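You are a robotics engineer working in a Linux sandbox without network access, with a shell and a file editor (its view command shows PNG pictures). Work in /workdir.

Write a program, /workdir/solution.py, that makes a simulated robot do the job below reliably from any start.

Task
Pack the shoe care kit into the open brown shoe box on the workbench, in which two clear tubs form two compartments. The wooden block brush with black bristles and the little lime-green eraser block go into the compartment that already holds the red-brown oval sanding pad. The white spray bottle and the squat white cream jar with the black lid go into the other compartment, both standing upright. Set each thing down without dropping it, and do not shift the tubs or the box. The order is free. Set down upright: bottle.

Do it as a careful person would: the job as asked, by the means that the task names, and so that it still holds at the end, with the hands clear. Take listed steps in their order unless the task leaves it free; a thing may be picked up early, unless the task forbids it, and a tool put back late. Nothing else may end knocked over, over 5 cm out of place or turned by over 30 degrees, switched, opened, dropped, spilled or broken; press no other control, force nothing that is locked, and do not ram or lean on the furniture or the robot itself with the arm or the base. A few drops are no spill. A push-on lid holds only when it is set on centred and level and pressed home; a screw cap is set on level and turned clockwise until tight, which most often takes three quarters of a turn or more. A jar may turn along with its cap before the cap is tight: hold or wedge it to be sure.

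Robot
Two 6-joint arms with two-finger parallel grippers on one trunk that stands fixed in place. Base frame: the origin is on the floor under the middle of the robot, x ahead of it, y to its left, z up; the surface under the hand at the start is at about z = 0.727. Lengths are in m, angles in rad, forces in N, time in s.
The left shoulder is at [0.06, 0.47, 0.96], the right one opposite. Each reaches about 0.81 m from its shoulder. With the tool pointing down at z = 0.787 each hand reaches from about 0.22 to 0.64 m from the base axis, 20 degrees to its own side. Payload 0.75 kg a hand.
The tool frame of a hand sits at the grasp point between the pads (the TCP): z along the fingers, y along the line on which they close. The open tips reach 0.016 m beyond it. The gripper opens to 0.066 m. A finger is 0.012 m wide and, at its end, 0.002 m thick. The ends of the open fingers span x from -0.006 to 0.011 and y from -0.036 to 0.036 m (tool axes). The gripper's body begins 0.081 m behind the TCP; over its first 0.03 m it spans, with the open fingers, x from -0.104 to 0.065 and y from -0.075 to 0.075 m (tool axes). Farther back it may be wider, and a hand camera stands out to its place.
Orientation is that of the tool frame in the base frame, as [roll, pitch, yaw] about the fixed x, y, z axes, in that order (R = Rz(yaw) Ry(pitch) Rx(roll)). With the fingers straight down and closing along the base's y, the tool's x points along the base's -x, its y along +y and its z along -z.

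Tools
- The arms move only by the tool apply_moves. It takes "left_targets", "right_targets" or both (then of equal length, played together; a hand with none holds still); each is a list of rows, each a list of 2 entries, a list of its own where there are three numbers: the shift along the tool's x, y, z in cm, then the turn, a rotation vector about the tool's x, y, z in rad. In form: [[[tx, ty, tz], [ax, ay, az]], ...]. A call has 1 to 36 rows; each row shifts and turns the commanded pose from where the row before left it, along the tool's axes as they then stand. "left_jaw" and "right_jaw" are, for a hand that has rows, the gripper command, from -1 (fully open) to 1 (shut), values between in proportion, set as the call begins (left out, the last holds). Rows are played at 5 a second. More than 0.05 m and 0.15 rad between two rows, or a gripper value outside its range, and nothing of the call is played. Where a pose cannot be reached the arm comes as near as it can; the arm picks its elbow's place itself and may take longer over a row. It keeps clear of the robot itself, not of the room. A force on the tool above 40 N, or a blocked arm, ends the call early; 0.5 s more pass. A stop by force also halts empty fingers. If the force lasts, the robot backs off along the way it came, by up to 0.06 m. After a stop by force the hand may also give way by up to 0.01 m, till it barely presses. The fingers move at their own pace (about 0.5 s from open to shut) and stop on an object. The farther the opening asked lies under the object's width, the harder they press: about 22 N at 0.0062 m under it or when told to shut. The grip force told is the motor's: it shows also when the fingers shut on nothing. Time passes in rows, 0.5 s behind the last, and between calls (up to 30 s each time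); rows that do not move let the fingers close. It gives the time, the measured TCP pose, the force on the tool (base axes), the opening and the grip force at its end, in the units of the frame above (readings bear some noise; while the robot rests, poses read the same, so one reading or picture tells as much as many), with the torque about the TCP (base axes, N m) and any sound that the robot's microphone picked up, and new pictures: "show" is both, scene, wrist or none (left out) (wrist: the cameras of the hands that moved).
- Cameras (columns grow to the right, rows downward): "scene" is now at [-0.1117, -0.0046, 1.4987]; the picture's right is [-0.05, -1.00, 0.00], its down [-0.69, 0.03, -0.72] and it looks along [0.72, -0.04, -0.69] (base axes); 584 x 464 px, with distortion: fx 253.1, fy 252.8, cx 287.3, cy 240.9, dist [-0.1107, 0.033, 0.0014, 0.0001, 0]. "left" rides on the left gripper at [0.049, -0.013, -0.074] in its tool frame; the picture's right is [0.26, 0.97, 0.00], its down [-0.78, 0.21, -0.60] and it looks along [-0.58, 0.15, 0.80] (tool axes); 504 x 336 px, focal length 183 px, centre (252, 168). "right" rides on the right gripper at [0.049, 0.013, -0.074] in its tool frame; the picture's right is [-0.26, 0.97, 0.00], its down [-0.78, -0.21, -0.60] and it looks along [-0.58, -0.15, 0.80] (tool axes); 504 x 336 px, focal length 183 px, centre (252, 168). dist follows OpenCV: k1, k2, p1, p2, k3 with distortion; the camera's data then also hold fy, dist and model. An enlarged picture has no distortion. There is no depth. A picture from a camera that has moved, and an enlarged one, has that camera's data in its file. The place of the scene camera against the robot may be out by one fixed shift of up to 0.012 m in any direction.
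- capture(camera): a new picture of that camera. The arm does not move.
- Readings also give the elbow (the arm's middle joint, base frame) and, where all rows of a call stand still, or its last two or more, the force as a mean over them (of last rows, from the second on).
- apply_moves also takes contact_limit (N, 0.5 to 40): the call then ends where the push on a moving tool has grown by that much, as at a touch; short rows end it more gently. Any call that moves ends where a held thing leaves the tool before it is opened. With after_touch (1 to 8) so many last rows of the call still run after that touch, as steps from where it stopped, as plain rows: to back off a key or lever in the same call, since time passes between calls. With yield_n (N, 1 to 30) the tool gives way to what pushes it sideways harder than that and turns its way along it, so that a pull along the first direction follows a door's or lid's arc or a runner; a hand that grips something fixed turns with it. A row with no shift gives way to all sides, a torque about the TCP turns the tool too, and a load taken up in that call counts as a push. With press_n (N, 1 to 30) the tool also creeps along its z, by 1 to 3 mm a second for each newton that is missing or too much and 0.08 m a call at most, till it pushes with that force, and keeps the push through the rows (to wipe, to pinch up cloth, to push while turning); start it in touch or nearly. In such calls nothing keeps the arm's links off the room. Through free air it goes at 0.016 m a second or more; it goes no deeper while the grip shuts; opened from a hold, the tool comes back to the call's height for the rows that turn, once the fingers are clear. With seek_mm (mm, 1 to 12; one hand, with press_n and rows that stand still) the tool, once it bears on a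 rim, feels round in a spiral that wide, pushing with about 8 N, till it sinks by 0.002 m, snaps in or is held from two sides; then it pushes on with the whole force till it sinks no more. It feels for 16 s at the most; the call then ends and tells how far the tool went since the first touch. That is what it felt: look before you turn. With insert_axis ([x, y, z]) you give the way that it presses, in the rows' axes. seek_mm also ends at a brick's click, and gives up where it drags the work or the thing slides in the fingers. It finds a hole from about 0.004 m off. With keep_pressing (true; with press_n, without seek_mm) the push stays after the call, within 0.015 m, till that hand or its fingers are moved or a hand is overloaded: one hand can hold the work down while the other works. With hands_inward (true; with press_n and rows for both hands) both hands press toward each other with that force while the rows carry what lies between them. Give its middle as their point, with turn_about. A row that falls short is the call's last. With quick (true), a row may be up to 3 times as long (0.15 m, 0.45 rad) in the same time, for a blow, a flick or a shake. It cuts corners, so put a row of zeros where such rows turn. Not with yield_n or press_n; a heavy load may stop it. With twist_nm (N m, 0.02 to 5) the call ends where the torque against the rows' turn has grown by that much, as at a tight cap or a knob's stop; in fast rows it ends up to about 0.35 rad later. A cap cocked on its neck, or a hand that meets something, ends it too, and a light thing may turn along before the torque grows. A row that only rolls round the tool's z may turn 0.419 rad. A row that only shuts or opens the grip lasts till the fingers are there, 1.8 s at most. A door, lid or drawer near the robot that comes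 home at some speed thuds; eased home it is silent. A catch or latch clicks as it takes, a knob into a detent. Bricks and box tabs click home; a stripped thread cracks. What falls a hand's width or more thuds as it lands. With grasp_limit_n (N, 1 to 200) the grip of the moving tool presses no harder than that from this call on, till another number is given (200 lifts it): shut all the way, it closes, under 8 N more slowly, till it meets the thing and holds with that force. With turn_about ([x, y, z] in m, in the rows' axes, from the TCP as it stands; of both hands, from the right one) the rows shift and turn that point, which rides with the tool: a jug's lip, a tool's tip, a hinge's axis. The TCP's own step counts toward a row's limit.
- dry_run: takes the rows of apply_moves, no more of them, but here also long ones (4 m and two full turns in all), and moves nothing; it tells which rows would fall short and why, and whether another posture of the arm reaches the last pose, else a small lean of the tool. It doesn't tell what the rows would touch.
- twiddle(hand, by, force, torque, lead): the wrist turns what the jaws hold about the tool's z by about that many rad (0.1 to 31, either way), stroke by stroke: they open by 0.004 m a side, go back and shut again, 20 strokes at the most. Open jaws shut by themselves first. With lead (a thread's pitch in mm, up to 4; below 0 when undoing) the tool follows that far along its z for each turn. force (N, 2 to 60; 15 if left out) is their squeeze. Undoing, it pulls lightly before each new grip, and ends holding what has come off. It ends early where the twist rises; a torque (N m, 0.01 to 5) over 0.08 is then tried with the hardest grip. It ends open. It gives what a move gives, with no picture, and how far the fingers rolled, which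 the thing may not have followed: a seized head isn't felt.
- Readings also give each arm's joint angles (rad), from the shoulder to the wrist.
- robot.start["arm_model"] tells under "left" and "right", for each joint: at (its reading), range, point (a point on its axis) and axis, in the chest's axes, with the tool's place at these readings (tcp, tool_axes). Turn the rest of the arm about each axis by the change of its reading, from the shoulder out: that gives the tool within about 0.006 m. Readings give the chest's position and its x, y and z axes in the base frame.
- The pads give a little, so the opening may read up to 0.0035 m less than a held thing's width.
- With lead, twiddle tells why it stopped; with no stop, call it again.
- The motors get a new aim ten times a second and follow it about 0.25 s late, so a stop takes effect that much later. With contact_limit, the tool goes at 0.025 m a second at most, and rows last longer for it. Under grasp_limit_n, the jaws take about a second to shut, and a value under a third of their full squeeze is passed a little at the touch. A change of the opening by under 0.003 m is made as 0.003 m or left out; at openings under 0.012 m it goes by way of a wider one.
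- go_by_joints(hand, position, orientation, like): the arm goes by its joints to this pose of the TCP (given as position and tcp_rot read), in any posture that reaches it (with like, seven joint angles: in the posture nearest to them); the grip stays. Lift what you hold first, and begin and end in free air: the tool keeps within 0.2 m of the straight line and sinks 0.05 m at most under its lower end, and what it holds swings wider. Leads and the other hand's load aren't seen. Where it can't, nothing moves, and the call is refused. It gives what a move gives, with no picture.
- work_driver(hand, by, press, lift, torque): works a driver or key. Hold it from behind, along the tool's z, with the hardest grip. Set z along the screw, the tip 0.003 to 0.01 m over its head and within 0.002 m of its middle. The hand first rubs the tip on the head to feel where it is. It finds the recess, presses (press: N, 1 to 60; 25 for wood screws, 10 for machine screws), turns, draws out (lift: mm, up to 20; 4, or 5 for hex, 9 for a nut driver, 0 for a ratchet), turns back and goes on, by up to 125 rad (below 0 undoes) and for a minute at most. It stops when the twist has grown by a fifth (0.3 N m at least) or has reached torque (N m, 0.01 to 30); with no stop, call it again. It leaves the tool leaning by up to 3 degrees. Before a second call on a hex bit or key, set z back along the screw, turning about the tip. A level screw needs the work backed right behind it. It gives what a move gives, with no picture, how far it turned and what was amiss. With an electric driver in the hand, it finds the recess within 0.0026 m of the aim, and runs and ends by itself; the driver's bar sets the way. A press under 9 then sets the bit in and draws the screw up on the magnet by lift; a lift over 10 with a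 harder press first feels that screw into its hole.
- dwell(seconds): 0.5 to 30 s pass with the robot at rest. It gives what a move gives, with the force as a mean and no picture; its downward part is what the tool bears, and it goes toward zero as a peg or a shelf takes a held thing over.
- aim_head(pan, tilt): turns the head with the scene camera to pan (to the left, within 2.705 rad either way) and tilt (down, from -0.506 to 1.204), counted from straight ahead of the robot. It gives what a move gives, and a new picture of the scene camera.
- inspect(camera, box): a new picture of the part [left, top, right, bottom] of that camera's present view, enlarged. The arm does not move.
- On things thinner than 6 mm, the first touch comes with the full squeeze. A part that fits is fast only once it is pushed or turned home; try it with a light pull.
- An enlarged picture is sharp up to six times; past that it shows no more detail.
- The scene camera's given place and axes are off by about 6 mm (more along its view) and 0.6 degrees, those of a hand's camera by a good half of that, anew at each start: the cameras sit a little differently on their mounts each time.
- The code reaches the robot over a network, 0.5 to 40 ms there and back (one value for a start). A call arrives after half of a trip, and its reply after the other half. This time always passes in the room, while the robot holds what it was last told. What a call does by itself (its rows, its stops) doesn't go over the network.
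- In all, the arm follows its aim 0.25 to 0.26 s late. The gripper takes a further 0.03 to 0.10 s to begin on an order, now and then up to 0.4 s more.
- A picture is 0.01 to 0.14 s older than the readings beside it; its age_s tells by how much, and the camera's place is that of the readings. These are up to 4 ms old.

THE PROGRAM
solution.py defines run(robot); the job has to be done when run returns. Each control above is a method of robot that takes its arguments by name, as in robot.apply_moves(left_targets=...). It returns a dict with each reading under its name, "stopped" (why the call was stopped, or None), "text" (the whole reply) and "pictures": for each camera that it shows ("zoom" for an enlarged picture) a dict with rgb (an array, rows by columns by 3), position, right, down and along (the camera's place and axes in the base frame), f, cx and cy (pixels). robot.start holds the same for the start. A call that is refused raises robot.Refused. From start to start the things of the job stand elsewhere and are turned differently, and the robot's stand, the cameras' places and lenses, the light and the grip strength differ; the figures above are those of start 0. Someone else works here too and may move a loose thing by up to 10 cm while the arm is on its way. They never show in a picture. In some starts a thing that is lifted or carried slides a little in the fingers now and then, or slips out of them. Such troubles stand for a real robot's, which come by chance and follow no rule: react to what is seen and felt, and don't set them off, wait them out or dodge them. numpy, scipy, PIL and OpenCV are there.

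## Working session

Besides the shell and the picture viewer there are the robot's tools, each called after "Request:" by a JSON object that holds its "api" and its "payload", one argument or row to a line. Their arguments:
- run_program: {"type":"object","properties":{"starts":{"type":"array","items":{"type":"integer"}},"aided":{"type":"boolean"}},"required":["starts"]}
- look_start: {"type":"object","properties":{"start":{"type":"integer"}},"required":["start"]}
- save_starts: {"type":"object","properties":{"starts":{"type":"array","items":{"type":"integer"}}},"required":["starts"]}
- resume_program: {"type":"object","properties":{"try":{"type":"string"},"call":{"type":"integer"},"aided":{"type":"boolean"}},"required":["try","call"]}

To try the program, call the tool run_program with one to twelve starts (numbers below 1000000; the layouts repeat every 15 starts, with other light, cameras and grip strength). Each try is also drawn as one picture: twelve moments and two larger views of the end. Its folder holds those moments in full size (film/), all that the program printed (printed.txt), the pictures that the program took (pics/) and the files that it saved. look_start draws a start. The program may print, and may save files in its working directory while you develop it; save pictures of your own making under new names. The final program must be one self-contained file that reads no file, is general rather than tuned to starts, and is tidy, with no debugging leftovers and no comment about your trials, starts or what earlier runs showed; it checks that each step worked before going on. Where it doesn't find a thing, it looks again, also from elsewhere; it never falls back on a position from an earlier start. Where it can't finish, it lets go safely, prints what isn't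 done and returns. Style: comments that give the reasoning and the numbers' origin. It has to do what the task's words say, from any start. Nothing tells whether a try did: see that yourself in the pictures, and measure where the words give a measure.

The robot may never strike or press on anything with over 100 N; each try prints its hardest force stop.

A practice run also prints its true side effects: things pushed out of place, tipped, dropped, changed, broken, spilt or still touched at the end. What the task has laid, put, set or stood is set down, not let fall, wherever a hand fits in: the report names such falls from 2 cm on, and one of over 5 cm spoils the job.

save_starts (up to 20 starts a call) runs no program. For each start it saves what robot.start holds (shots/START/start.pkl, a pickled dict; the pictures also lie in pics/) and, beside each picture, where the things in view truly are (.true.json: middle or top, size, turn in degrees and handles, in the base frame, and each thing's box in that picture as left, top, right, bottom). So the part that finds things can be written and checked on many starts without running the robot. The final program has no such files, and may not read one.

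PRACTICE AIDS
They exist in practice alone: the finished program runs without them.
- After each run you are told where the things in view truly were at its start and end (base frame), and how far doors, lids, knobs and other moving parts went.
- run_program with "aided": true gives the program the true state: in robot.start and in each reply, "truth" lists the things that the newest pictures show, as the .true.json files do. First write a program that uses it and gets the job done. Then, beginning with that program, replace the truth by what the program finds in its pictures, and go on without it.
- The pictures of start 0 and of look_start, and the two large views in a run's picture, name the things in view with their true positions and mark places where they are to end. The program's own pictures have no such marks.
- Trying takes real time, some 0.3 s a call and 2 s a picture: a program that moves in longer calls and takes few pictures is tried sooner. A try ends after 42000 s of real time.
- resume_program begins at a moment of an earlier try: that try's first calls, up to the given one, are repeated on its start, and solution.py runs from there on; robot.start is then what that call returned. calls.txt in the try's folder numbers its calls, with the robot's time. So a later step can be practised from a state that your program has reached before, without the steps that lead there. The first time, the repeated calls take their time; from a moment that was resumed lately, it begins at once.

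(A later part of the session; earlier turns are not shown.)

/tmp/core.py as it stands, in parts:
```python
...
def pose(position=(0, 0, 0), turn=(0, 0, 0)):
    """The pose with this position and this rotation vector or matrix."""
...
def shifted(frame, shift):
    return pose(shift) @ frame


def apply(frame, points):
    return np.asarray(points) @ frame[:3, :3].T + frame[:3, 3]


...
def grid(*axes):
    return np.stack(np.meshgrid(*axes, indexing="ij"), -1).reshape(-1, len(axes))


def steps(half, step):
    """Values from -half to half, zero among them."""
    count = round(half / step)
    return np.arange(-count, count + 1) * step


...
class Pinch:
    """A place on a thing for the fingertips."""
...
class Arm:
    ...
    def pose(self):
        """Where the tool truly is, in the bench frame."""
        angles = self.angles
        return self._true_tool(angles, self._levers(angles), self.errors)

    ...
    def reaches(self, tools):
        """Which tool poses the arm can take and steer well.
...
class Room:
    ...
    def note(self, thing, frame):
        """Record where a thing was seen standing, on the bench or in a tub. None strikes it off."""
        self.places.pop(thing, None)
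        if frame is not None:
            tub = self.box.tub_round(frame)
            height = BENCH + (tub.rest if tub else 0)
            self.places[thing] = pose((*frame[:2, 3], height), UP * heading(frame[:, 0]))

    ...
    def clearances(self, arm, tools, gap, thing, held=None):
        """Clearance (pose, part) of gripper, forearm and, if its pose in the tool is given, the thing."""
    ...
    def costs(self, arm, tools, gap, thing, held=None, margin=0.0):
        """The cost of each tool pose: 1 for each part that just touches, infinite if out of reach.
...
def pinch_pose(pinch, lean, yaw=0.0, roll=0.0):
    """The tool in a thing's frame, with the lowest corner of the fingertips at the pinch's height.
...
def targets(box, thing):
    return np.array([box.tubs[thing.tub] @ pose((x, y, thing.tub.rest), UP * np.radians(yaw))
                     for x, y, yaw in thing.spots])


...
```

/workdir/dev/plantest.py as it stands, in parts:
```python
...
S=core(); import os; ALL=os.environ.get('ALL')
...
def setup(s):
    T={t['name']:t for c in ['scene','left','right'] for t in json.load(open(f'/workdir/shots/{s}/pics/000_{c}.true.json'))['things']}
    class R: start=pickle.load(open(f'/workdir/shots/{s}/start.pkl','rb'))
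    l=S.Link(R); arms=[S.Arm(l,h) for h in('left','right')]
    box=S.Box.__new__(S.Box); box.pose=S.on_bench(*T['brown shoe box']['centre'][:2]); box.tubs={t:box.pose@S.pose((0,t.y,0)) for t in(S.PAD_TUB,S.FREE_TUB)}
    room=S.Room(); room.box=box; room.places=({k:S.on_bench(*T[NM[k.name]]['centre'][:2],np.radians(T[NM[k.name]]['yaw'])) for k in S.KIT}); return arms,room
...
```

Request:
{"api": "run_program", "payload": {
  "starts": [9,24,99939,671049,11,395111],
  "aided": true
}}

```text
start 9: the program ran to its end; ended at 424 s after 259 calls; force stops 0; side effects: none; picture: runs/030_start9/film.png
truly, at the start (base frame, m): brown shoe cream jar middle [0.45, 0.34, 0.748], turned -90.0 degrees; suds box top [0.5, 0.17, 0.735], turned -90.0 degrees; black bristle brush middle [0.284, -0.217, 0.744], turned 139.0 degrees; rinse box top [0.5, 0.03, 0.735], turned -90.0 degrees; lime eraser block middle [0.259, -0.001, 0.731], turned 1.0 degrees; shoe cleaner bottle middle [0.264, 0.294, 0.796], turned -53.0 degrees; shoe cleaner spray button middle [0.264, 0.294, 0.886], slid to -0.0 (shut 0.0, open 0.006); shoe cleaner spray top middle [0.264, 0.294, 0.863], turned -53.0 degrees; cream jar lid middle [0.45, 0.34, 0.766], turned -90.0 degrees; rinse water box middle [0.5, 0.03, 0.762], turned -90.0 degrees; oval sanding pad middle [0.5, 0.03, 0.737], turned -90.0 degrees; brown shoe box middle [0.5, 0.1, 0.78], turned -90.0 degrees; soapy water box middle [0.5, 0.17, 0.76], turned -90.0 degrees; sneaker tongue middle [0.758, 0.167, 0.837], turned to 6.0 degrees (shut 0.0, open 115.0); black trainer middle [0.533, -0.35, 0.779], turned 90.0 degrees
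truly, at the end (base frame, m): brown shoe cream jar middle [0.529, 0.17, 0.756], turned 0.0 degrees; suds box top [0.5, 0.164, 0.735], turned -90.0 degrees; black bristle brush middle [0.514, 0.04, 0.756], turned -2.0 degrees; rinse box top [0.5, 0.025, 0.735], turned -90.0 degrees; lime eraser block middle [0.507, 0.003, 0.744], turned 0.0 degrees; shoe cleaner bottle middle [0.465, 0.162, 0.804], turned -3.0 degrees; brown shoe box lid middle [0.34, -0.43, 0.742], turned -90.0 degrees; sponge middle [0.535, -0.605, 0.743]
truly, parts that move: shoe cleaner spray button slides from 0 (shut) to 6 (open) mm: -0 at the start, -0 to -0 on the way, -0 at the end; sneaker tongue turns from 0 (shut) to 115 (open) degrees: 6 at the start, 6 to 6 on the way, 6 at the end; shoe dryer door turns from 0 (shut) to 115 (open) degrees: 0 at the start, 0 to 0 on the way, 0 at the end; dryer heat dial turns from -50 (shut) to 50 (open) degrees: -50 at the start, -50 to -50 on the way, -50 at the end
Packing the eraser: the eraser is no longer where it was.
Packing the spray bottle: the shoe box is not to be seen.
robot time 424 s, 259 calls, cpu 73 s

start 24: the program ran to its end; ended at 392 s after 232 calls; force stops 2, the hardest at 40 N; side effects: none; picture: runs/030_start24/film.png
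truly, at the start (base frame, m): brown shoe cream jar middle [0.45, 0.34, 0.748], turned -90.0 degrees; suds box top [0.5, 0.17, 0.735], turned -90.0 degrees; black bristle brush middle [0.284, -0.217, 0.744], turned 139.0 degrees; rinse box top [0.5, 0.03, 0.735], turned -90.0 degrees; lime eraser block middle [0.259, -0.001, 0.731], turned 1.0 degrees; shoe cleaner bottle middle [0.264, 0.294, 0.796], turned -53.0 degrees; shoe cleaner spray button middle [0.264, 0.294, 0.886], slid to -0.0 (shut 0.0, open 0.006); shoe cleaner spray top middle [0.264, 0.294, 0.863], turned -53.0 degrees; cream jar lid middle [0.45, 0.34, 0.766], turned -90.0 degrees; soapy water box middle [0.5, 0.17, 0.76], turned -90.0 degrees; rinse water box middle [0.5, 0.03, 0.762], turned -90.0 degrees; brown shoe box middle [0.5, 0.1, 0.78], turned -90.0 degrees; oval sanding pad middle [0.5, 0.03, 0.737], turned -90.0 degrees
truly, at the end (base frame, m): brown shoe cream jar middle [0.535, 0.17, 0.756], turned 0.0 degrees; suds box top [0.501, 0.169, 0.735], turned -90.0 degrees; black bristle brush middle [0.501, 0.037, 0.756], turned 27.0 degrees; rinse box top [0.5, 0.03, 0.735], turned -90.0 degrees; lime eraser block middle [0.518, 0.011, 0.744], turned 171.0 degrees; shoe cleaner bottle middle [0.468, 0.165, 0.804], turned 156.0 degrees; brown shoe box lid middle [0.34, -0.43, 0.742], turned -90.0 degrees; sponge middle [0.535, -0.605, 0.743]; dryer heat dial middle [0.536, -0.869, 0.959], turned to -50.0 degrees (shut -50.0, open 50.0); shoe dryer door middle [0.535, -0.816, 0.836], turned to 0.0 degrees (shut 0.0, open 115.0)
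truly, parts that move: shoe cleaner spray button slides from 0 (shut) to 6 (open) mm: -0 at the start, -0 to -0 on the way, -0 at the end; shoe dryer door turns from 0 (shut) to 115 (open) degrees: 0 at the start, 0 to 0 on the way, 0 at the end; sneaker tongue turns from 0 (shut) to 115 (open) degrees: 6 at the start, 6 to 6 on the way, 6 at the end; dryer heat dial turns from -50 (shut) to 50 (open) degrees: -50 at the start, -50 to -50 on the way, -50 at the end
robot time 392 s, 232 calls, cpu 65 s

start 99939: the program ran to its end; ended at 407 s after 249 calls; force stops 0; side effects: none; picture: runs/030_start99939/film.png
truly, at the start (base frame, m): brown shoe cream jar middle [0.45, 0.34, 0.748], turned -90.0 degrees; suds box top [0.5, 0.17, 0.735], turned -90.0 degrees; black bristle brush middle [0.284, -0.217, 0.744], turned 139.0 degrees; rinse box top [0.5, 0.03, 0.735], turned -90.0 degrees; lime eraser block middle [0.259, -0.001, 0.731], turned 1.0 degrees; shoe cleaner bottle middle [0.264, 0.294, 0.796], turned -53.0 degrees; shoe cleaner spray button middle [0.264, 0.294, 0.886], slid to -0.0 (shut 0.0, open 0.006); shoe cleaner spray top middle [0.264, 0.294, 0.863], turned -53.0 degrees; rinse water box middle [0.5, 0.03, 0.762], turned -90.0 degrees; oval sanding pad middle [0.5, 0.03, 0.737], turned -90.0 degrees; brown shoe box middle [0.5, 0.1, 0.78], turned -90.0 degrees; cream jar lid middle [0.45, 0.34, 0.766], turned -90.0 degrees; soapy water box middle [0.5, 0.17, 0.76], turned -90.0 degrees; black trainer middle [0.533, -0.35, 0.779], turned 90.0 degrees
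truly, at the end (base frame, m): brown shoe cream jar middle [0.53, 0.172, 0.756], turned 0.0 degrees; suds box top [0.5, 0.166, 0.735], turned -90.0 degrees; black bristle brush middle [0.504, 0.041, 0.756], turned 1.0 degrees; rinse box top [0.501, 0.026, 0.735], turned -90.0 degrees; lime eraser block middle [0.507, 0.005, 0.744], turned 1.0 degrees; shoe cleaner bottle middle [0.264, 0.293, 0.796], turned -54.0 degrees; shoe cleaner spray button middle [0.264, 0.293, 0.886], slid to -0.0 (shut 0.0, open 0.006); shoe cleaner spray top middle [0.264, 0.293, 0.863], turned -54.0 degrees; brown shoe box lid middle [0.34, -0.43, 0.742], turned -90.0 degrees; sponge middle [0.535, -0.605, 0.743]
truly, parts that move: shoe cleaner spray button slides from 0 (shut) to 6 (open) mm: -0 at the start, -0 to -0 on the way, -0 at the end; shoe dryer door turns from 0 (shut) to 115 (open) degrees: 0 at the start, 0 to 0 on the way, 0 at the end; sneaker tongue turns from 0 (shut) to 115 (open) degrees: 6 at the start, 6 to 6 on the way, 6 at the end; dryer heat dial turns from -50 (shut) to 50 (open) degrees: -50 at the start, -50 to -50 on the way, -50 at the end
Packing the spray bottle: the shoe box is not to be seen.
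Packing the spray bottle: the shoe box is not to be seen.
Packing the spray bottle: the box has been moved.
Packing the spray bottle: the shoe box is not to be seen.
Not done: the spray bottle is not in its compartment.
robot time 406 s, 249 calls, cpu 74 s

start 671049: the program ran to its end; ended at 380 s after 226 calls; force stops 0; side effects: none; picture: runs/030_start671049/film.png
truly, at the start (base frame, m): brown shoe cream jar middle [0.45, 0.34, 0.748], turned -90.0 degrees; suds box top [0.5, 0.17, 0.735], turned -90.0 degrees; black bristle brush middle [0.284, -0.217, 0.744], turned 139.0 degrees; rinse box top [0.5, 0.03, 0.735], turned -90.0 degrees; lime eraser block middle [0.259, -0.001, 0.731], turned 1.0 degrees; shoe cleaner bottle middle [0.264, 0.294, 0.796], turned -53.0 degrees; shoe cleaner spray button middle [0.264, 0.294, 0.886], slid to -0.0 (shut 0.0, open 0.006); shoe cleaner spray top middle [0.264, 0.294, 0.863], turned -53.0 degrees; cream jar lid middle [0.45, 0.34, 0.766], turned -90.0 degrees; soapy water box middle [0.5, 0.17, 0.76], turned -90.0 degrees; brown shoe box middle [0.5, 0.1, 0.78], turned -90.0 degrees; rinse water box middle [0.5, 0.03, 0.762], turned -90.0 degrees; oval sanding pad middle [0.5, 0.03, 0.737], turned -90.0 degrees; sneaker tongue middle [0.758, 0.168, 0.837], turned to 6.0 degrees (shut 0.0, open 115.0)
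truly, at the end (base frame, m): brown shoe cream jar middle [0.53, 0.17, 0.756], turned 0.0 degrees; suds box top [0.5, 0.167, 0.735], turned -90.0 degrees; black bristle brush middle [0.513, 0.042, 0.756], turned -1.0 degrees; rinse box top [0.5, 0.027, 0.735], turned -90.0 degrees; lime eraser block middle [0.516, 0.007, 0.744], turned 165.0 degrees; shoe cleaner bottle middle [0.467, 0.162, 0.804], turned 167.0 degrees; brown shoe box lid middle [0.34, -0.43, 0.742], turned -90.0 degrees; sponge middle [0.535, -0.605, 0.743]
truly, parts that move: shoe cleaner spray button slides from 0 (shut) to 6 (open) mm: -0 at the start, -0 to -0 on the way, -0 at the end; sneaker tongue turns from 0 (shut) to 115 (open) degrees: 6 at the start, 6 to 6 on the way, 6 at the end; dryer heat dial turns from -50 (shut) to 50 (open) degrees: -50 at the start, -50 to -50 on the way, -50 at the end; shoe dryer door turns from 0 (shut) to 115 (open) degrees: 0 at the start, 0 to 0 on the way, 0 at the end
robot time 380 s, 226 calls, cpu 57 s

start 11: the program ran to its end; ended at 365 s after 227 calls; force stops 0; side effects: none; picture: runs/030_start11/film.png
truly, at the start (base frame, m): brown shoe cream jar middle [0.5, 0.24, 0.748], turned -90.0 degrees; suds box top [0.55, 0.07, 0.735], turned -90.0 degrees; black bristle brush middle [0.316, -0.179, 0.744], turned -138.0 degrees; rinse box top [0.55, -0.07, 0.735], turned -90.0 degrees; lime eraser block middle [0.316, -0.03, 0.731], turned -149.0 degrees; shoe cleaner bottle middle [0.294, 0.065, 0.796], turned 137.0 degrees; shoe cleaner spray button middle [0.294, 0.065, 0.886], slid to -0.0 (shut 0.0, open 0.006); shoe cleaner spray top middle [0.294, 0.065, 0.863], turned 137.0 degrees; rinse water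 box middle [0.55, -0.07, 0.762], turned -90.0 degrees; cream jar lid middle [0.5, 0.24, 0.766], turned -90.0 degrees; brown shoe box middle [0.55, 0.0, 0.78], turned -90.0 degrees; oval sanding pad middle [0.55, -0.07, 0.737], turned -90.0 degrees; soapy water box middle [0.55, 0.07, 0.76], turned -90.0 degrees
truly, at the end (base frame, m): brown shoe cream jar middle [0.583, 0.063, 0.756], turned -89.0 degrees; suds box top [0.551, 0.069, 0.735], turned -90.0 degrees; black bristle brush middle [0.56, -0.077, 0.756], turned -180.0 degrees; rinse box top [0.55, -0.07, 0.735], turned -90.0 degrees; lime eraser block middle [0.567, -0.047, 0.744], turned -180.0 degrees; shoe cleaner bottle middle [0.516, 0.081, 0.804], turned 158.0 degrees; brown shoe box lid middle [0.39, -0.53, 0.742], turned -90.0 degrees
truly, parts that move: shoe cleaner spray button slides from 0 (shut) to 6 (open) mm: -0 at the start, -0 to -0 on the way, -0 at the end; sneaker tongue turns from 0 (shut) to 115 (open) degrees: 6 at the start, 6 to 6 on the way, 6 at the end
robot time 365 s, 227 calls, cpu 53 s

start 395111: the program ran to its end; ended at 400 s after 256 calls; force stops 0; side effects: none; picture: runs/030_start395111/film.png
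truly, at the start (base frame, m): brown shoe cream jar middle [0.5, 0.24, 0.748], turned -90.0 degrees; suds box top [0.55, 0.07, 0.735], turned -90.0 degrees; black bristle brush middle [0.316, -0.179, 0.744], turned -138.0 degrees; rinse box top [0.55, -0.07, 0.735], turned -90.0 degrees; lime eraser block middle [0.316, -0.03, 0.731], turned -149.0 degrees; shoe cleaner bottle middle [0.294, 0.065, 0.796], turned 137.0 degrees; shoe cleaner spray button middle [0.294, 0.065, 0.886], slid to -0.0 (shut 0.0, open 0.006); shoe cleaner spray top middle [0.294, 0.065, 0.863], turned 137.0 degrees; cream jar lid middle [0.5, 0.24, 0.766], turned -90.0 degrees; soapy water box middle [0.55, 0.07, 0.76], turned -90.0 degrees; rinse water box middle [0.55, -0.07, 0.762], turned -90.0 degrees; brown shoe box middle [0.55, 0.0, 0.78], turned -90.0 degrees; oval sanding pad middle [0.55, -0.07, 0.737], turned -90.0 degrees
truly, at the end (base frame, m): brown shoe cream jar middle [0.583, 0.063, 0.756], turned -81.0 degrees; suds box top [0.551, 0.069, 0.735], turned -90.0 degrees; black bristle brush middle [0.546, -0.071, 0.756], turned 157.0 degrees; rinse box top [0.551, -0.069, 0.735], turned -90.0 degrees; lime eraser block middle [0.577, -0.047, 0.744], turned 164.0 degrees; shoe cleaner bottle middle [0.516, 0.081, 0.804], turned 167.0 degrees; brown shoe box lid middle [0.39, -0.53, 0.742], turned -90.0 degrees
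truly, parts that move: shoe cleaner spray button slides from 0 (shut) to 6 (open) mm: -0 at the start, -0 to -0 on the way, -0 at the end; sneaker tongue turns from 0 (shut) to 115 (open) degrees: 6 at the start, 6 to 6 on the way, 6 at the end
Packing the eraser: the eraser is no longer where it was.
robot time 400 s, 256 calls, cpu 57 s
```

```bash
cd /workdir && for r in 9 99939 671049 24; do echo == $r; python dev/rep.py 030_start$r plan,final,trouble,release,view,fitbox 2>&1 | grep -v -e jar | sed -n '/PLAN brush/,$p' | cut -c1-170; done; sed -n '/^def spot_box/,$p' src/20_vision.py
```

```text
== 9
161 PLAN brush right c3.40 lean 40 {'width': 0.036, 'z': 0.021, 'ahead': 0.01, 'yaw': 0.0, 'cost': 0.05}
180 final brush (513.6 38.4 762.1) yaw 0 tilt 12 clear (5.0 -1.1 3.0 7.2)
183 final brush (513.6 38.4 762.1) yaw 0 tilt 12 clear (5.2 -1.2 2.6 7.2)
184 fitbox q0.72 (0.0 -0.0)
197 SHIFT rinse water box(0.0 -4.0) oval sanding pad(0.0 -4.0) brown shoe box(-1.0 -4.0) soapy water box(0.0 -5.0)
197 release [(' brush', [0.515, 0.04, 0.761], 0.738, 12)]
205 SHIFT oval sanding pad(0.0 -2.0)
207 fitbox q0.93 (-1.1 -5.4)
210 fitbox q0.07 (562.0 67.3)
215 fitbox q0.15 (346.3 -1325.1)
215 TROUBLE the shoe box is not to be seen
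216 fitbox q0.50 (0.1 -0.6)
217 PLAN spray bottle left c0.10 lean 5 {'width': 0.049, 'z': 0.088, 'ahead': 0.0, 'yaw': 0.0, 'cost': 0.0}
235 final spray bottle (464.2 161.3 804.0) yaw 10 tilt 0 clear (38.1 81.6 69.0 11.7)
237 final spray bottle (464.2 161.3 804.0) yaw 10 tilt 0 clear (38.4 82.1 69.4 11.7)
238 fitbox q0.43 (0.1 -1.1)
250 release [('bottle', [0.465, 0.162, 0.804], 0.735, 0)]
== 99939
137 PLAN brush right c3.37 lean 40 {'width': 0.036, 'z': 0.021, 'ahead': 0.02, 'yaw': 0.0, 'cost': 0.3}
155 final brush (505.6 38.4 762.0) yaw 1 tilt 12 clear (5.3 -1.1 6.7 10.1)
158 final brush (505.6 38.4 762.1) yaw 1 tilt 12 clear (5.5 -1.2 6.5 10.1)
159 fitbox q0.74 (0.0 0.0)
171 SHIFT rinse water box(1.0 -4.0) oval sanding pad(1.0 -4.0) brown shoe box(0.0 -3.0) soapy water box(0.0 -3.0)
171 release [(' brush', [0.506, 0.04, 0.764], 0.741, 12)]
181 fitbox q0.93 (-0.6 -3.7)
184 fitbox q0.07 (548.3 72.7)
189 fitbox q0.11 (349.9 -1341.5)
189 TROUBLE the shoe box is not to be seen
190 fitbox q0.93 (0.1 -7.7)
193 fitbox q0.08 (547.6 72.2)
198 fitbox q0.12 (347.8 -1339.1)
198 TROUBLE the shoe box is not to be seen
199 fitbox q0.54 (0.0 -2.5)
200 PLAN spray bottle left c0.10 lean 5 {'width': 0.049, 'z': 0.088, 'ahead': 0.0, 'yaw': 0.0, 'cost': 0.0}
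218 final spray bottle (464.2 165.3 804.0) yaw -180 tilt 0 clear (40.3 79.6 93.7 11.8)
221 final spray bottle (464.2 165.3 804.0) yaw -180 tilt 0 clear (40.4 79.7 93.7 11.8)
222 fitbox q0.84 (0.1 -7.7)
222 TROUBLE the box has been moved
233 release [('bottle', [0.266, 0.291, 0.797], 0.727, 2)]
241 fitbox q0.93 (0.1 -7.7)
244 fitbox q0.08 (544.1 69.6)
249 fitbox q0.15 (353.6 -1335.7)
249 TROUBLE the shoe box is not to be seen
== 671049
138 PLAN brush right c3.40 lean 40 {'width': 0.036, 'z': 0.021, 'ahead': 0.01, 'yaw': 0.0, 'cost': 0.05}
156 final brush (513.6 38.4 762.1) yaw 1 tilt 12 clear (5.1 -1.5 2.9 4.6)
159 final brush (513.7 38.4 762.1) yaw 1 tilt 12 clear (5.5 -1.2 2.3 4.6)
160 fitbox q0.76 (0.2 0.0)
172 SHIFT soapy water box(0.0 -3.0) brown shoe box(0.0 -3.0) rinse water box(0.0 -3.0) oval sanding pad(0.0 -3.0)
172 release [(' brush', [0.515, 0.04, 0.764], 0.742, 12)]
182 fitbox q0.93 (-0.4 -2.6)
183 PLAN spray bottle left c0.10 lean 5 {'width': 0.049, 'z': 0.088, 'ahead': 0.0, 'yaw': 0.0, 'cost': 0.0}
201 final spray bottle (464.2 161.2 804.0) yaw -180 tilt 0 clear (37.2 79.0 92.9 11.8)
204 final spray bottle (464.2 161.2 804.0) yaw -180 tilt 0 clear (36.0 78.1 93.1 11.8)
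205 fitbox q0.85 (-0.4 -2.5)
217 release [('bottle', [0.467, 0.162, 0.804], 0.735, 0)]
== 24
140 PLAN brush right c3.46 lean 40 {'width': 0.036, 'z': 0.021, 'ahead': 0.01, 'yaw': 0.0, 'cost': 0.05}
158 final brush (512.2 38.3 759.3) yaw -6 tilt 11 clear (5.5 -0.2 0.1 6.0)
161 final brush (500.0 37.4 766.3) yaw 25 tilt 12 clear (8.1 4.5 1.3 -0.7)
162 fitbox q0.66 (0.1 0.0)
178 release [(' brush', [0.502, 0.039, 0.765], 0.738, 12)]
188 fitbox q0.92 (0.2 0.0)
189 PLAN spray bottle left c0.10 lean 5 {'width': 0.049, 'z': 0.088, 'ahead': 0.0, 'yaw': 0.0, 'cost': 0.0}
207 final spray bottle (464.2 165.3 804.0) yaw -180 tilt 0 clear (41.7 80.3 93.8 11.8)
210 final spray bottle (464.2 165.3 804.0) yaw -180 tilt 0 clear (41.2 80.0 93.8 11.8)
211 fitbox q0.82 (0.1 0.0)
223 release [('bottle', [0.468, 0.165, 0.804], 0.735, 0)]
def spot_box(view):
    """The box's rough pose: the rim that fits best round a red-brown patch. None if there is none."""
    red, yellow = view.tints()
    best, best_score = None, 0.3  # under that, the rim lies on no real edge
    rim = strokes(oblong(BOX_HALF, BOX_HEIGHT), 60)
    shifts = grid(steps(0.04, 0.004), steps(0.04, 0.004), [0])  # the near wall hides part of the pad
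    for patch, length, width in view.patches((red > 0.4) & (yellow < 0.6 * red), BENCH + PAD_TUB.rest):
        if not (0.03 < length < 0.11 and width > 0.012):
            continue
        for yaw in np.radians(np.arange(0, 360, 3)):
            frame = on_bench(*patch[:2, 3], yaw) @ pose((0, -PAD_TUB.y, 0))
            outlines = apply(inv(view.pose), apply(frame, rim) + shifts[:, None, None])
            scores = view.edge_scores(CARD, outlines, 2)
            if scores.max() > best_score:
                best, best_score = shifted(frame, shifts[scores.argmax()]), scores.max()
    return best


def fit_box(view, guess, camera_free):
    """Fit the box in a head view. Returns its pose, the correction of the camera and the quality.

    The box's size and the bench's height tell the camera's errors in tilt and height.
    """
    def frames(x):
        correction = shifted(turn_about(view.pose[:3, 3], x[3:6]), UP * x[6])
        return guess @ pose((x[0], x[1], 0), UP * x[2]), correction

    def model(x):
        box, correction = frames(x)
        return [apply(inv(correction @ view.pose) @ box, outline)]

    outline = box_outline(apply(inv(guess), view.pose[:3, 3]))
    spread = [0.03, 0.03, 0.1] + [0.01 if camera_free else 1e-5] * 4  # 0.6 degrees and 1 cm, as described
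    x, quality = fit_edges([(view, CARD)], model, spread, reaches=(10, 6, 3, 2, 1.5))
    return *frames(x), quality[0]
```

```bash
cd /workdir && sed -n '1,/^class Box/p' src/20_vision.py
```

```text
# ---------------------------------------------------------------------------------- pictures

# Weights of red, green and blue under which a shape is brighter than what lies round it.
CARD = (1.0, 0.0, -0.3)
WHITE = (0.0, 0.3, 0.7)
RED = (1.0, -1.0, 0.0)
WOOD = (1.0, 0.0, -0.8)
LIME = (0.0, 1.0, -0.9)
BLACK = (-0.3, -0.4, -0.3)
ANY = None  # for a shape that may be brighter or darker


def camera_pose(picture):
    axes = np.c_[picture["right"], picture["down"], picture["along"]]
    return pose(picture["position"], Rotation.from_matrix(axes).as_matrix())


def sample(image, pixels):
    flat = pixels.reshape(len(pixels), -1, 2).astype(np.float32)
    values = cv2.remap(image, flat, None, cv2.INTER_LINEAR, borderMode=cv2.BORDER_REPLICATE)
    return values.reshape(pixels.shape[:-1] + image.shape[2:])


class View:
    """A picture without distortion, and the pose of its camera."""

    def __init__(self, picture, frame):
        self.rgb = picture["rgb"]
        self.pose = frame
        self.f = picture["f"]
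        self.centre = np.array([picture["cx"], picture["cy"]]) - 0.5  # from pixel corners to middles
        self.hidden = np.zeros(self.rgb.shape[:2], np.uint8)  # where the hand's own fingers are
        # The root evens out the grain between the dark bench and the bright box.
        self.tone = cv2.GaussianBlur(np.sqrt(self.rgb.astype(np.float32) + 8), (0, 0), 0.7)
        # A step in tone that counts as half an edge: well over the steps in the calmest quarter.
        self.grain = 0.06 + 4 * np.percentile(abs(np.diff(self.tone[..., 1])), 25)

    def layer(self, weights):
        return self.tone if weights is ANY else self.tone @ np.float32(weights)

    def pixels(self, local):
        """Where points of the camera's frame show."""
        return self.f * local[..., :2] / np.maximum(local[..., 2:], 1e-3) + self.centre

    def on_level(self, pixels, z):
        """The points at height z that show at these pixels."""
        rays = np.c_[(pixels - self.centre) / self.f, np.ones(len(pixels))] @ self.pose[:3, :3].T
        return self.pose[:3, 3] + rays * (z - self.pose[2, 3]) / np.minimum(rays[:, 2:], -1e-3)

    def shows(self, pixels):
        inside = ((pixels > 3) & (pixels < np.array(self.hidden.shape[::-1]) - 4)).all(-1)
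        return inside & (sample(self.hidden, pixels) == 0)

    def sees(self, points):
        local = apply(inv(self.pose), np.atleast_2d(points))
        return (self.shows(self.pixels(local)) & (local[:, 2] > 0.02)).any()

    def trace(self, outline):
        """For an outline in the camera's frame: its pixels, inward normals and visibility."""
        at = self.pixels(outline[..., 0, :])
        along = self.pixels(outline[..., 1, :]) - at
        along /= norm(along, axis=-1, keepdims=True) + 1e-9
        return at, along[..., ::-1] * (1, -1), self.shows(at) & (outline[..., 0, 2] > 0.01)

    def tints(self):
        """log(red / green) and log(green / blue), free of the cast: most of the room is grey."""
        logs = np.log(cv2.GaussianBlur(self.rgb.astype(np.float32), (0, 0), 0.8) + 12)
        tints = -np.diff(logs, axis=2)
        return np.moveaxis(tints - np.clip(np.median(tints, (0, 1)), -0.15, 0.15), 2, 0)

    def patches(self, mask, z):
        """(pose on the bench, length, width) of each patch of the mask, taken to lie at height z."""
        found = []
        for contour in cv2.findContours(np.uint8(mask), cv2.RETR_EXTERNAL, cv2.CHAIN_APPROX_NONE)[0]:
            if cv2.contourArea(contour) >= 12:
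                flat = self.on_level(contour[:, 0], z)[:, :2].astype(np.float32)
                (x, y), (a, b), angle = cv2.minAreaRect(flat)
                found.append((on_bench(x, y, np.radians(angle + 90 * (a < b))), max(a, b), min(a, b)))
        return found

    def edge_scores(self, weights, outlines, span):
        """How well each of many outlines lies on edges, give or take span pixels (0 to 1)."""
        image = cv2.GaussianBlur(self.layer(weights), (0, 0), span / 2)
        scores = []
        for batch in np.array_split(outlines, len(outlines) // 2000 + 1):
            at, normal, seen = self.trace(batch)
            across, along = (contrast(sample(image, at + way) - sample(image, at - way), weights)
                             for way in (span * normal, span * normal[..., ::-1] * (-1, 1)))
            edge = np.maximum(across - abs(along), 0)
            scores.append((seen * edge / (edge + 3 * self.grain)).sum(1) / visible_count(seen))
        return np.concatenate(scores)

    def nearest_edges(self, weights, at, normal, reach):
        """How far along each normal the likeliest edge lies, and how sure it is (0 to 1)."""
        ticks = steps(reach + 1, 0.5)
        spots = at[:, None] + normal[:, None] * ticks[:, None]
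        aside = (normal[:, ::-1] * (-1.5, 1.5))[:, None]
        image = self.layer(weights)
        left, straight, right = (sample(image, spots + k * aside) for k in (-1, 0, 1))
        profile = (left + straight + right) / 3
        edge = np.maximum(contrast(profile[:, 2:] - profile[:, :-2], weights), 0)
        slant = abs(contrast(right - left, weights))[:, 2:-2] / 3  # clutter has edges that run any way
        ticks, before, middle, after = ticks[2:-2], edge[:, :-2], edge[:, 1:-1], edge[:, 2:]
        peak = ((middle > before) & (middle >= after)) / (1 + (slant / 0.3 / (middle + self.grain)) ** 4)
        likely = peak * middle / (middle + 3 * self.grain) * np.exp(-0.5 * (ticks / reach) ** 2)
        best = np.arange(len(at)), likely.argmax(1)
        a, b, c = before[best], middle[best], after[best]
        apex = 0.25 * np.clip((c - a) / np.maximum(2 * b - a - c, 1e-6), -1, 1)  # of a parabola
        return ticks[best[1]] + apex, peak[best] * b ** 2 / (b ** 2 + self.grain ** 2)


def contrast(step, weights):
    return np.sqrt((step ** 2).mean(-1)) if weights is ANY else step


def visible_count(seen):
    """What a score is divided by. An outline that is mostly out of sight must not score high."""
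    return np.maximum(seen.sum(-1), 0.5 * seen.shape[-1])


def fit_edges(layers, model, spread, start=None, reaches=(5, 3, 2, 1.5)):
    """Adjust numbers x until the outlines model(x) lie on edges in the pictures.

    layers holds (view, colour weights) for each outline, which is given in that camera's frame.
    spread tells how far from zero each number is likely to be; the search narrows through reaches
    (pixels). Returns x and the share of each outline that ends within a pixel or so of an edge.
    """
    spread = np.asarray(spread, float)
    x = np.zeros(len(spread)) if start is None else np.array(start, float)

    def pixels(numbers):
        return np.vstack([view.pixels(outline[:, 0]) for (view, _), outline in zip(layers, model(numbers))])

    for reach in reaches:
        parts = []
        for (view, weights), outline in zip(layers, model(x)):
            at, normal, seen = view.trace(outline)
            parts.append((at, normal, seen, *view.nearest_edges(weights, at, normal, reach)))
        at, normal, seen, offset, sure = (np.concatenate(column) for column in zip(*parts))
        slopes = np.stack([((pixels(x + 1e-3 * d) - at) * normal).sum(1) * 1e3 for d in np.diag(spread)], 1)
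        step = np.zeros(len(x))
        for scale in (reach, reach / 2, reach / 3, reach / 3):  # stray edges count less and less
            weighted = slopes.T * (seen * sure / (1 + ((offset - slopes @ step) / scale) ** 2) ** 2)
            step = np.linalg.solve(weighted @ slopes + np.eye(len(x)), weighted @ offset - x / spread)
        x += step * spread
    hits = seen * sure / (1 + ((offset - slopes @ step) / (0.7 * reach)) ** 4)
    cuts = np.cumsum([len(part[0]) for part in parts])[:-1]
    shares = [h.sum() / visible_count(s) for h, s in zip(np.split(hits, cuts), np.split(seen, cuts))]
    return x, np.array(shares)


def best_apart(points, scores, distance, count):
    """The best-scoring points, no two of them nearer than distance."""
    chosen, scores = [], scores.copy()
    while len(chosen) < count and scores.max(initial=0) > 0:
        chosen.append(points[scores.argmax()])
        scores[norm(points - chosen[-1], axis=1) < distance] = 0
    return chosen


# ---------------------------------------------------------------------------------- the box

def box_outline(eye):
    """The box's rim and the two upright edges that bound it as seen from the eye."""
    corners = oblong(BOX_HALF, BOX_HEIGHT)
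    facing = [np.cross(corners[(i + 1) % 4] - corners[i], eye - corners[i])[2] < 0 for i in range(4)]
    parts = [strokes(corners, 140)]
    for i, corner in enumerate(corners):
        if facing[i] != facing[i - 1]:
            ends = [corner, corner * (1, 1, 0.2)]  # the foot is lost in shadow
            parts.append(strokes(ends if facing[i] else ends[::-1], 12, closed=False))
    return np.vstack(parts)


def behind_walls(points, eye):
    """Which points (box frame) the box's walls hide from the eye, with 2 mm to spare."""
    hidden = np.zeros(points.shape[:-1], bool)
    for axis, side in itertools.product((0, 1), (-1, 1)):
        share = (side * BOX_HALF[axis] - points[..., axis]) / (eye[axis] - points[..., axis] + 1e-9)
        hit = points + share[..., None] * (eye - points)
        hidden |= ((share > 0) & (share < 1) & (hit[..., 2] < BOX_HEIGHT + 0.002)
                   & (abs(hit[..., 1 - axis]) < BOX_HALF[1 - axis] + 0.002))
    return hidden


def tub_outline(tub, eye):
    """What the box's walls leave in sight of a tub's lip."""
    outline = strokes(oblong(tub.rim, tub.height, TUB_CORNER + 0.005), 70)
    return outline[~behind_walls(outline[:, 0] + (0, tub.y, 0), eye)]


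class Box:
```

```bash
cd /workdir && cat > /tmp/t5.py <<'E'
import sys,itertools; sys.path.insert(0,'/workdir/dev')
from plantest import *
from numpy.linalg import inv,norm
jar,er,br,bo=S.KIT
arms,room=setup(9); room.note(jar,room.box.tubs[jar.tub]@S.pose((.027,.006,0))); room.note(er,None)
type(br).spots=S.grid(S.steps(0.016,0.004),S.steps(0.012,0.004),S.grid((0,),S.steps(30,6)).sum(1))
poses=S.targets(room.box,br); place=room.places[br]
for arm in arms:
  for lean in np.radians((25,30,35,40,45,50)):
    for ahead in (-.02,-.01,0,.01,.02,.03):
        pinch=S.Pinch(.036,.021,ahead)
        ch=np.radians(S.grid((0,180),S.steps(12,6))); tk=room.costs(arm,place@np.array([S.pinch_pose(pinch,lean,*c) for c in ch]),.056,br,margin=.005)
        if not np.isfinite(tk.min()): continue
        held=inv(S.pinch_pose(pinch,lean)); across=inv(held)[:3,1]; best=[]
        for tilt,roll in S.grid(S.steps(.18,.06),S.steps(.2,.1)):
            a=S.pose(turn=across*tilt+np.cross(across,S.UP)*roll); a=S.shifted(a,-S.UP*S.apply(a,br.points)[:,2].min()); tools=poses@a@inv(held)
            fine=arm.reaches(tools)&arm.reaches(S.shifted(tools,S.UP*.119))
            if not fine.any(): continue
            cl=room.clearances(arm,tools[fine],.043,br,held); c=np.exp((.0033-cl)/.003).sum(1)+12*(tilt**2+roll**2); i=c.argmin()
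            best.append((c[i],tilt,roll,br.spots[fine][i],cl[i]))
        if best:
            c,t,r,s,cl=min(best,key=lambda b:b[0])
            if c<3.5: print(arm.name,'lean %.0f ahead %.0f take %.2f rolls %s c%.2f tilt %.2f roll %.1f'%(np.degrees(lean),ahead*1e3,tk.min(),np.degrees(ch[np.isfinite(tk),1]).round().astype(int),c,t,r),(s*(1e3,1e3,1)).round().astype(int),(cl[[1,2,3,6]]*1e3).round().astype(int))
E
python /tmp/t5.py
```

```text
left lean 35 ahead -20 take 4.99 rolls [-12] c2.04 tilt 0.18 roll -0.1 [12  0 24] [ 9 15  4  6]
left lean 35 ahead -10 take 2.22 rolls [-12] c1.11 tilt 0.18 roll -0.1 [ 8  0 24] [11 18  7  8]
left lean 40 ahead -10 take 8.58 rolls [-12  -6] c1.80 tilt 0.18 roll -0.1 [12  0 24] [10 14  4  6]
left lean 40 ahead 0 take 4.24 rolls [-12] c0.96 tilt 0.18 roll -0.1 [ 8  0 24] [12 13  9  8]
left lean 45 ahead -10 take 37.75 rolls [-12  -6   0] c3.26 tilt 0.18 roll -0.1 [16  4 24] [13  8  4  2]
left lean 45 ahead 0 take 11.93 rolls [-12  -6] c1.61 tilt 0.18 roll -0.1 [12  0 24] [11  6  9  6]
left lean 45 ahead 10 take 2.65 rolls [-12] c1.01 tilt 0.18 roll -0.1 [ 8 -4 12] [10 12  8 10]
left lean 50 ahead 10 take 7.55 rolls [-12  -6] c1.67 tilt 0.18 roll -0.1 [12  0 12] [8 7 8 6]
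left lean 50 ahead 20 take 1.77 rolls [-12  -6] c1.22 tilt 0.18 roll -0.2 [  8 -12   6] [ 9 13 11 11]
left lean 50 ahead 30 take 0.42 rolls [-12] c1.19 tilt 0.18 roll -0.2 [  8 -12   6] [ 9 12 13 11]
right lean 25 ahead -20 take 0.00 rolls [-12  -6   0   6  12 -12  -6   0   6  12] c1.52 tilt 0.18 roll 0.2 [-16   8   6] [ 9 11 12  6]
right lean 25 ahead -10 take 0.00 rolls [-12  -6   0   6  12 -12  -6   0   6  12] c3.24 tilt 0.12 roll 0.2 [-4  4 12] [ 4  4  4 12]
right lean 25 ahead 10 take 0.00 rolls [-12  -6   0   6  12 -12  -6   0   6  12] c1.77 tilt -0.12 roll -0.1 [16  0 30] [10  7  8  3]
right lean 25 ahead 20 take 0.00 rolls [-12  -6   0   6  12 -12  -6   0   6  12] c1.24 tilt -0.18 roll -0.1 [12  0 24] [11 10  7  7]
right lean 25 ahead 30 take 0.00 rolls [-12  -6   0   6  12 -12  -6   0   6  12] c0.84 tilt -0.18 roll 0.0 [ 4  0 18] [10  8 10 11]
right lean 30 ahead -20 take 0.00 rolls [-12  -6   0   6  12 -12  -6   0   6  12] c1.54 tilt 0.18 roll 0.2 [-8 12  0] [12  8  6 14]
right lean 30 ahead -10 take 0.00 rolls [-12  -6   0   6  12 -12  -6   0   6  12] c2.22 tilt 0.18 roll 0.2 [-12   8   0] [ 8  7  4 10]
right lean 30 ahead 0 take 0.00 rolls [-12  -6   0   6  12 -12  -6   0   6  12] c2.65 tilt 0.12 roll 0.1 [ 0  0 30] [4 6 6 3]
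right lean 30 ahead 10 take 0.00 rolls [-12  -6   0   6  12 -12  -6   0   6  12] c2.90 tilt -0.06 roll -0.1 [16 -4 24] [6 6 6 2]
right lean 30 ahead 20 take 0.00 rolls [-12  -6   0   6  12 -12  -6   0   6  12] c1.38 tilt -0.12 roll -0.1 [12  0 24] [8 6 8 7]
right lean 30 ahead 30 take 0.00 rolls [-12  -6   0   6  12 -12  -6   0   6  12] c0.95 tilt -0.18 roll -0.1 [12 -4 18] [11 12 12  7]
right lean 35 ahead -10 take 0.00 rolls [-12  -6   0   6  12 -12  -6   0   6  12] c2.44 tilt 0.18 roll 0.1 [12  4 24] [ 6 10  6  3]
right lean 35 ahead 0 take 0.00 rolls [-12  -6   0   6  12 -12  -6   0   6  12] c1.77 tilt 0.18 roll 0.1 [ 4  0 24] [6 8 7 7]
right lean 35 ahead 10 take 0.00 rolls [-12  -6   0   6  12 -12  -6   0   6  12] c2.11 tilt 0.12 roll 0.0 [ 4  0 30] [5 7 9 3]
right lean 35 ahead 20 take 0.00 rolls [-12  -6   0   6  12 -12  -6   0   6  12] c2.02 tilt -0.12 roll 0.1 [12 12  0] [5 6 5 9]
right lean 35 ahead 30 take 0.00 rolls [-12  -6   0   6  12 -12  -6   0   6  12] c1.59 tilt -0.12 roll -0.1 [12 -4 18] [9 6 6 7]
right lean 40 ahead 0 take 0.00 rolls [-12  -6   0   6  12 -12  -6   0   6  12] c1.82 tilt 0.18 roll 0.0 [12  0 24] [ 7 10  5  5]
right lean 40 ahead 10 take 0.00 rolls [-12  -6   0   6  12 -12  -6   0   6  12] c1.61 tilt 0.12 roll -0.1 [12 -4 24] [8 7 7 5]
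right lean 40 ahead 20 take 0.00 rolls [-12  -6   0   6  12 -12  -6   0   6  12] c2.03 tilt 0.06 roll -0.1 [ 8  0 24] [5 5 7 7]
right lean 40 ahead 30 take 0.00 rolls [-12  -6   0   6  12 -12  -6   0   6  12] c2.53 tilt 0.06 roll -0.1 [ 4 -4 24] [4 4 8 4]
right lean 45 ahead 0 take 0.00 rolls [-12  -6   0   6  12 -12  -6   0   6  12] c3.16 tilt 0.18 roll -0.1 [16  0 30] [11  6  4  2]
right lean 45 ahead 10 take 0.00 rolls [-12  -6   0   6  12 -12  -6   0   6  12] c1.71 tilt 0.18 roll -0.1 [12 -4 24] [9 7 7 6]
right lean 45 ahead 20 take 0.00 rolls [-12  -6   0   6  12 -12  -6   0   6  12] c1.58 tilt 0.18 roll -0.1 [ 4 -4 24] [8 7 8 6]
right lean 45 ahead 30 take 0.00 rolls [-12  -6   0   6  12 -12  -6   0   6  12] c2.45 tilt 0.12 roll -0.1 [-4 -4 18] [6 4 4 9]
right lean 50 ahead 10 take 0.00 rolls [-12  -6   0   6  12 -12  -6   0   6  12] c3.01 tilt 0.18 roll -0.1 [12  0 18] [9 6 2 6]
right lean 50 ahead 20 take 0.00 rolls [-12  -6   0   6  12 -12  -6   0   6  12] c2.09 tilt 0.18 roll -0.1 [ 8 -4 18] [ 7  5  5 10]
right lean 50 ahead 30 take 0.00 rolls [-12  -6   0   6  12 -12  -6   0   6  12] c2.64 tilt 0.18 roll -0.1 [ 4 -4 18] [ 6  3  5 10]
```

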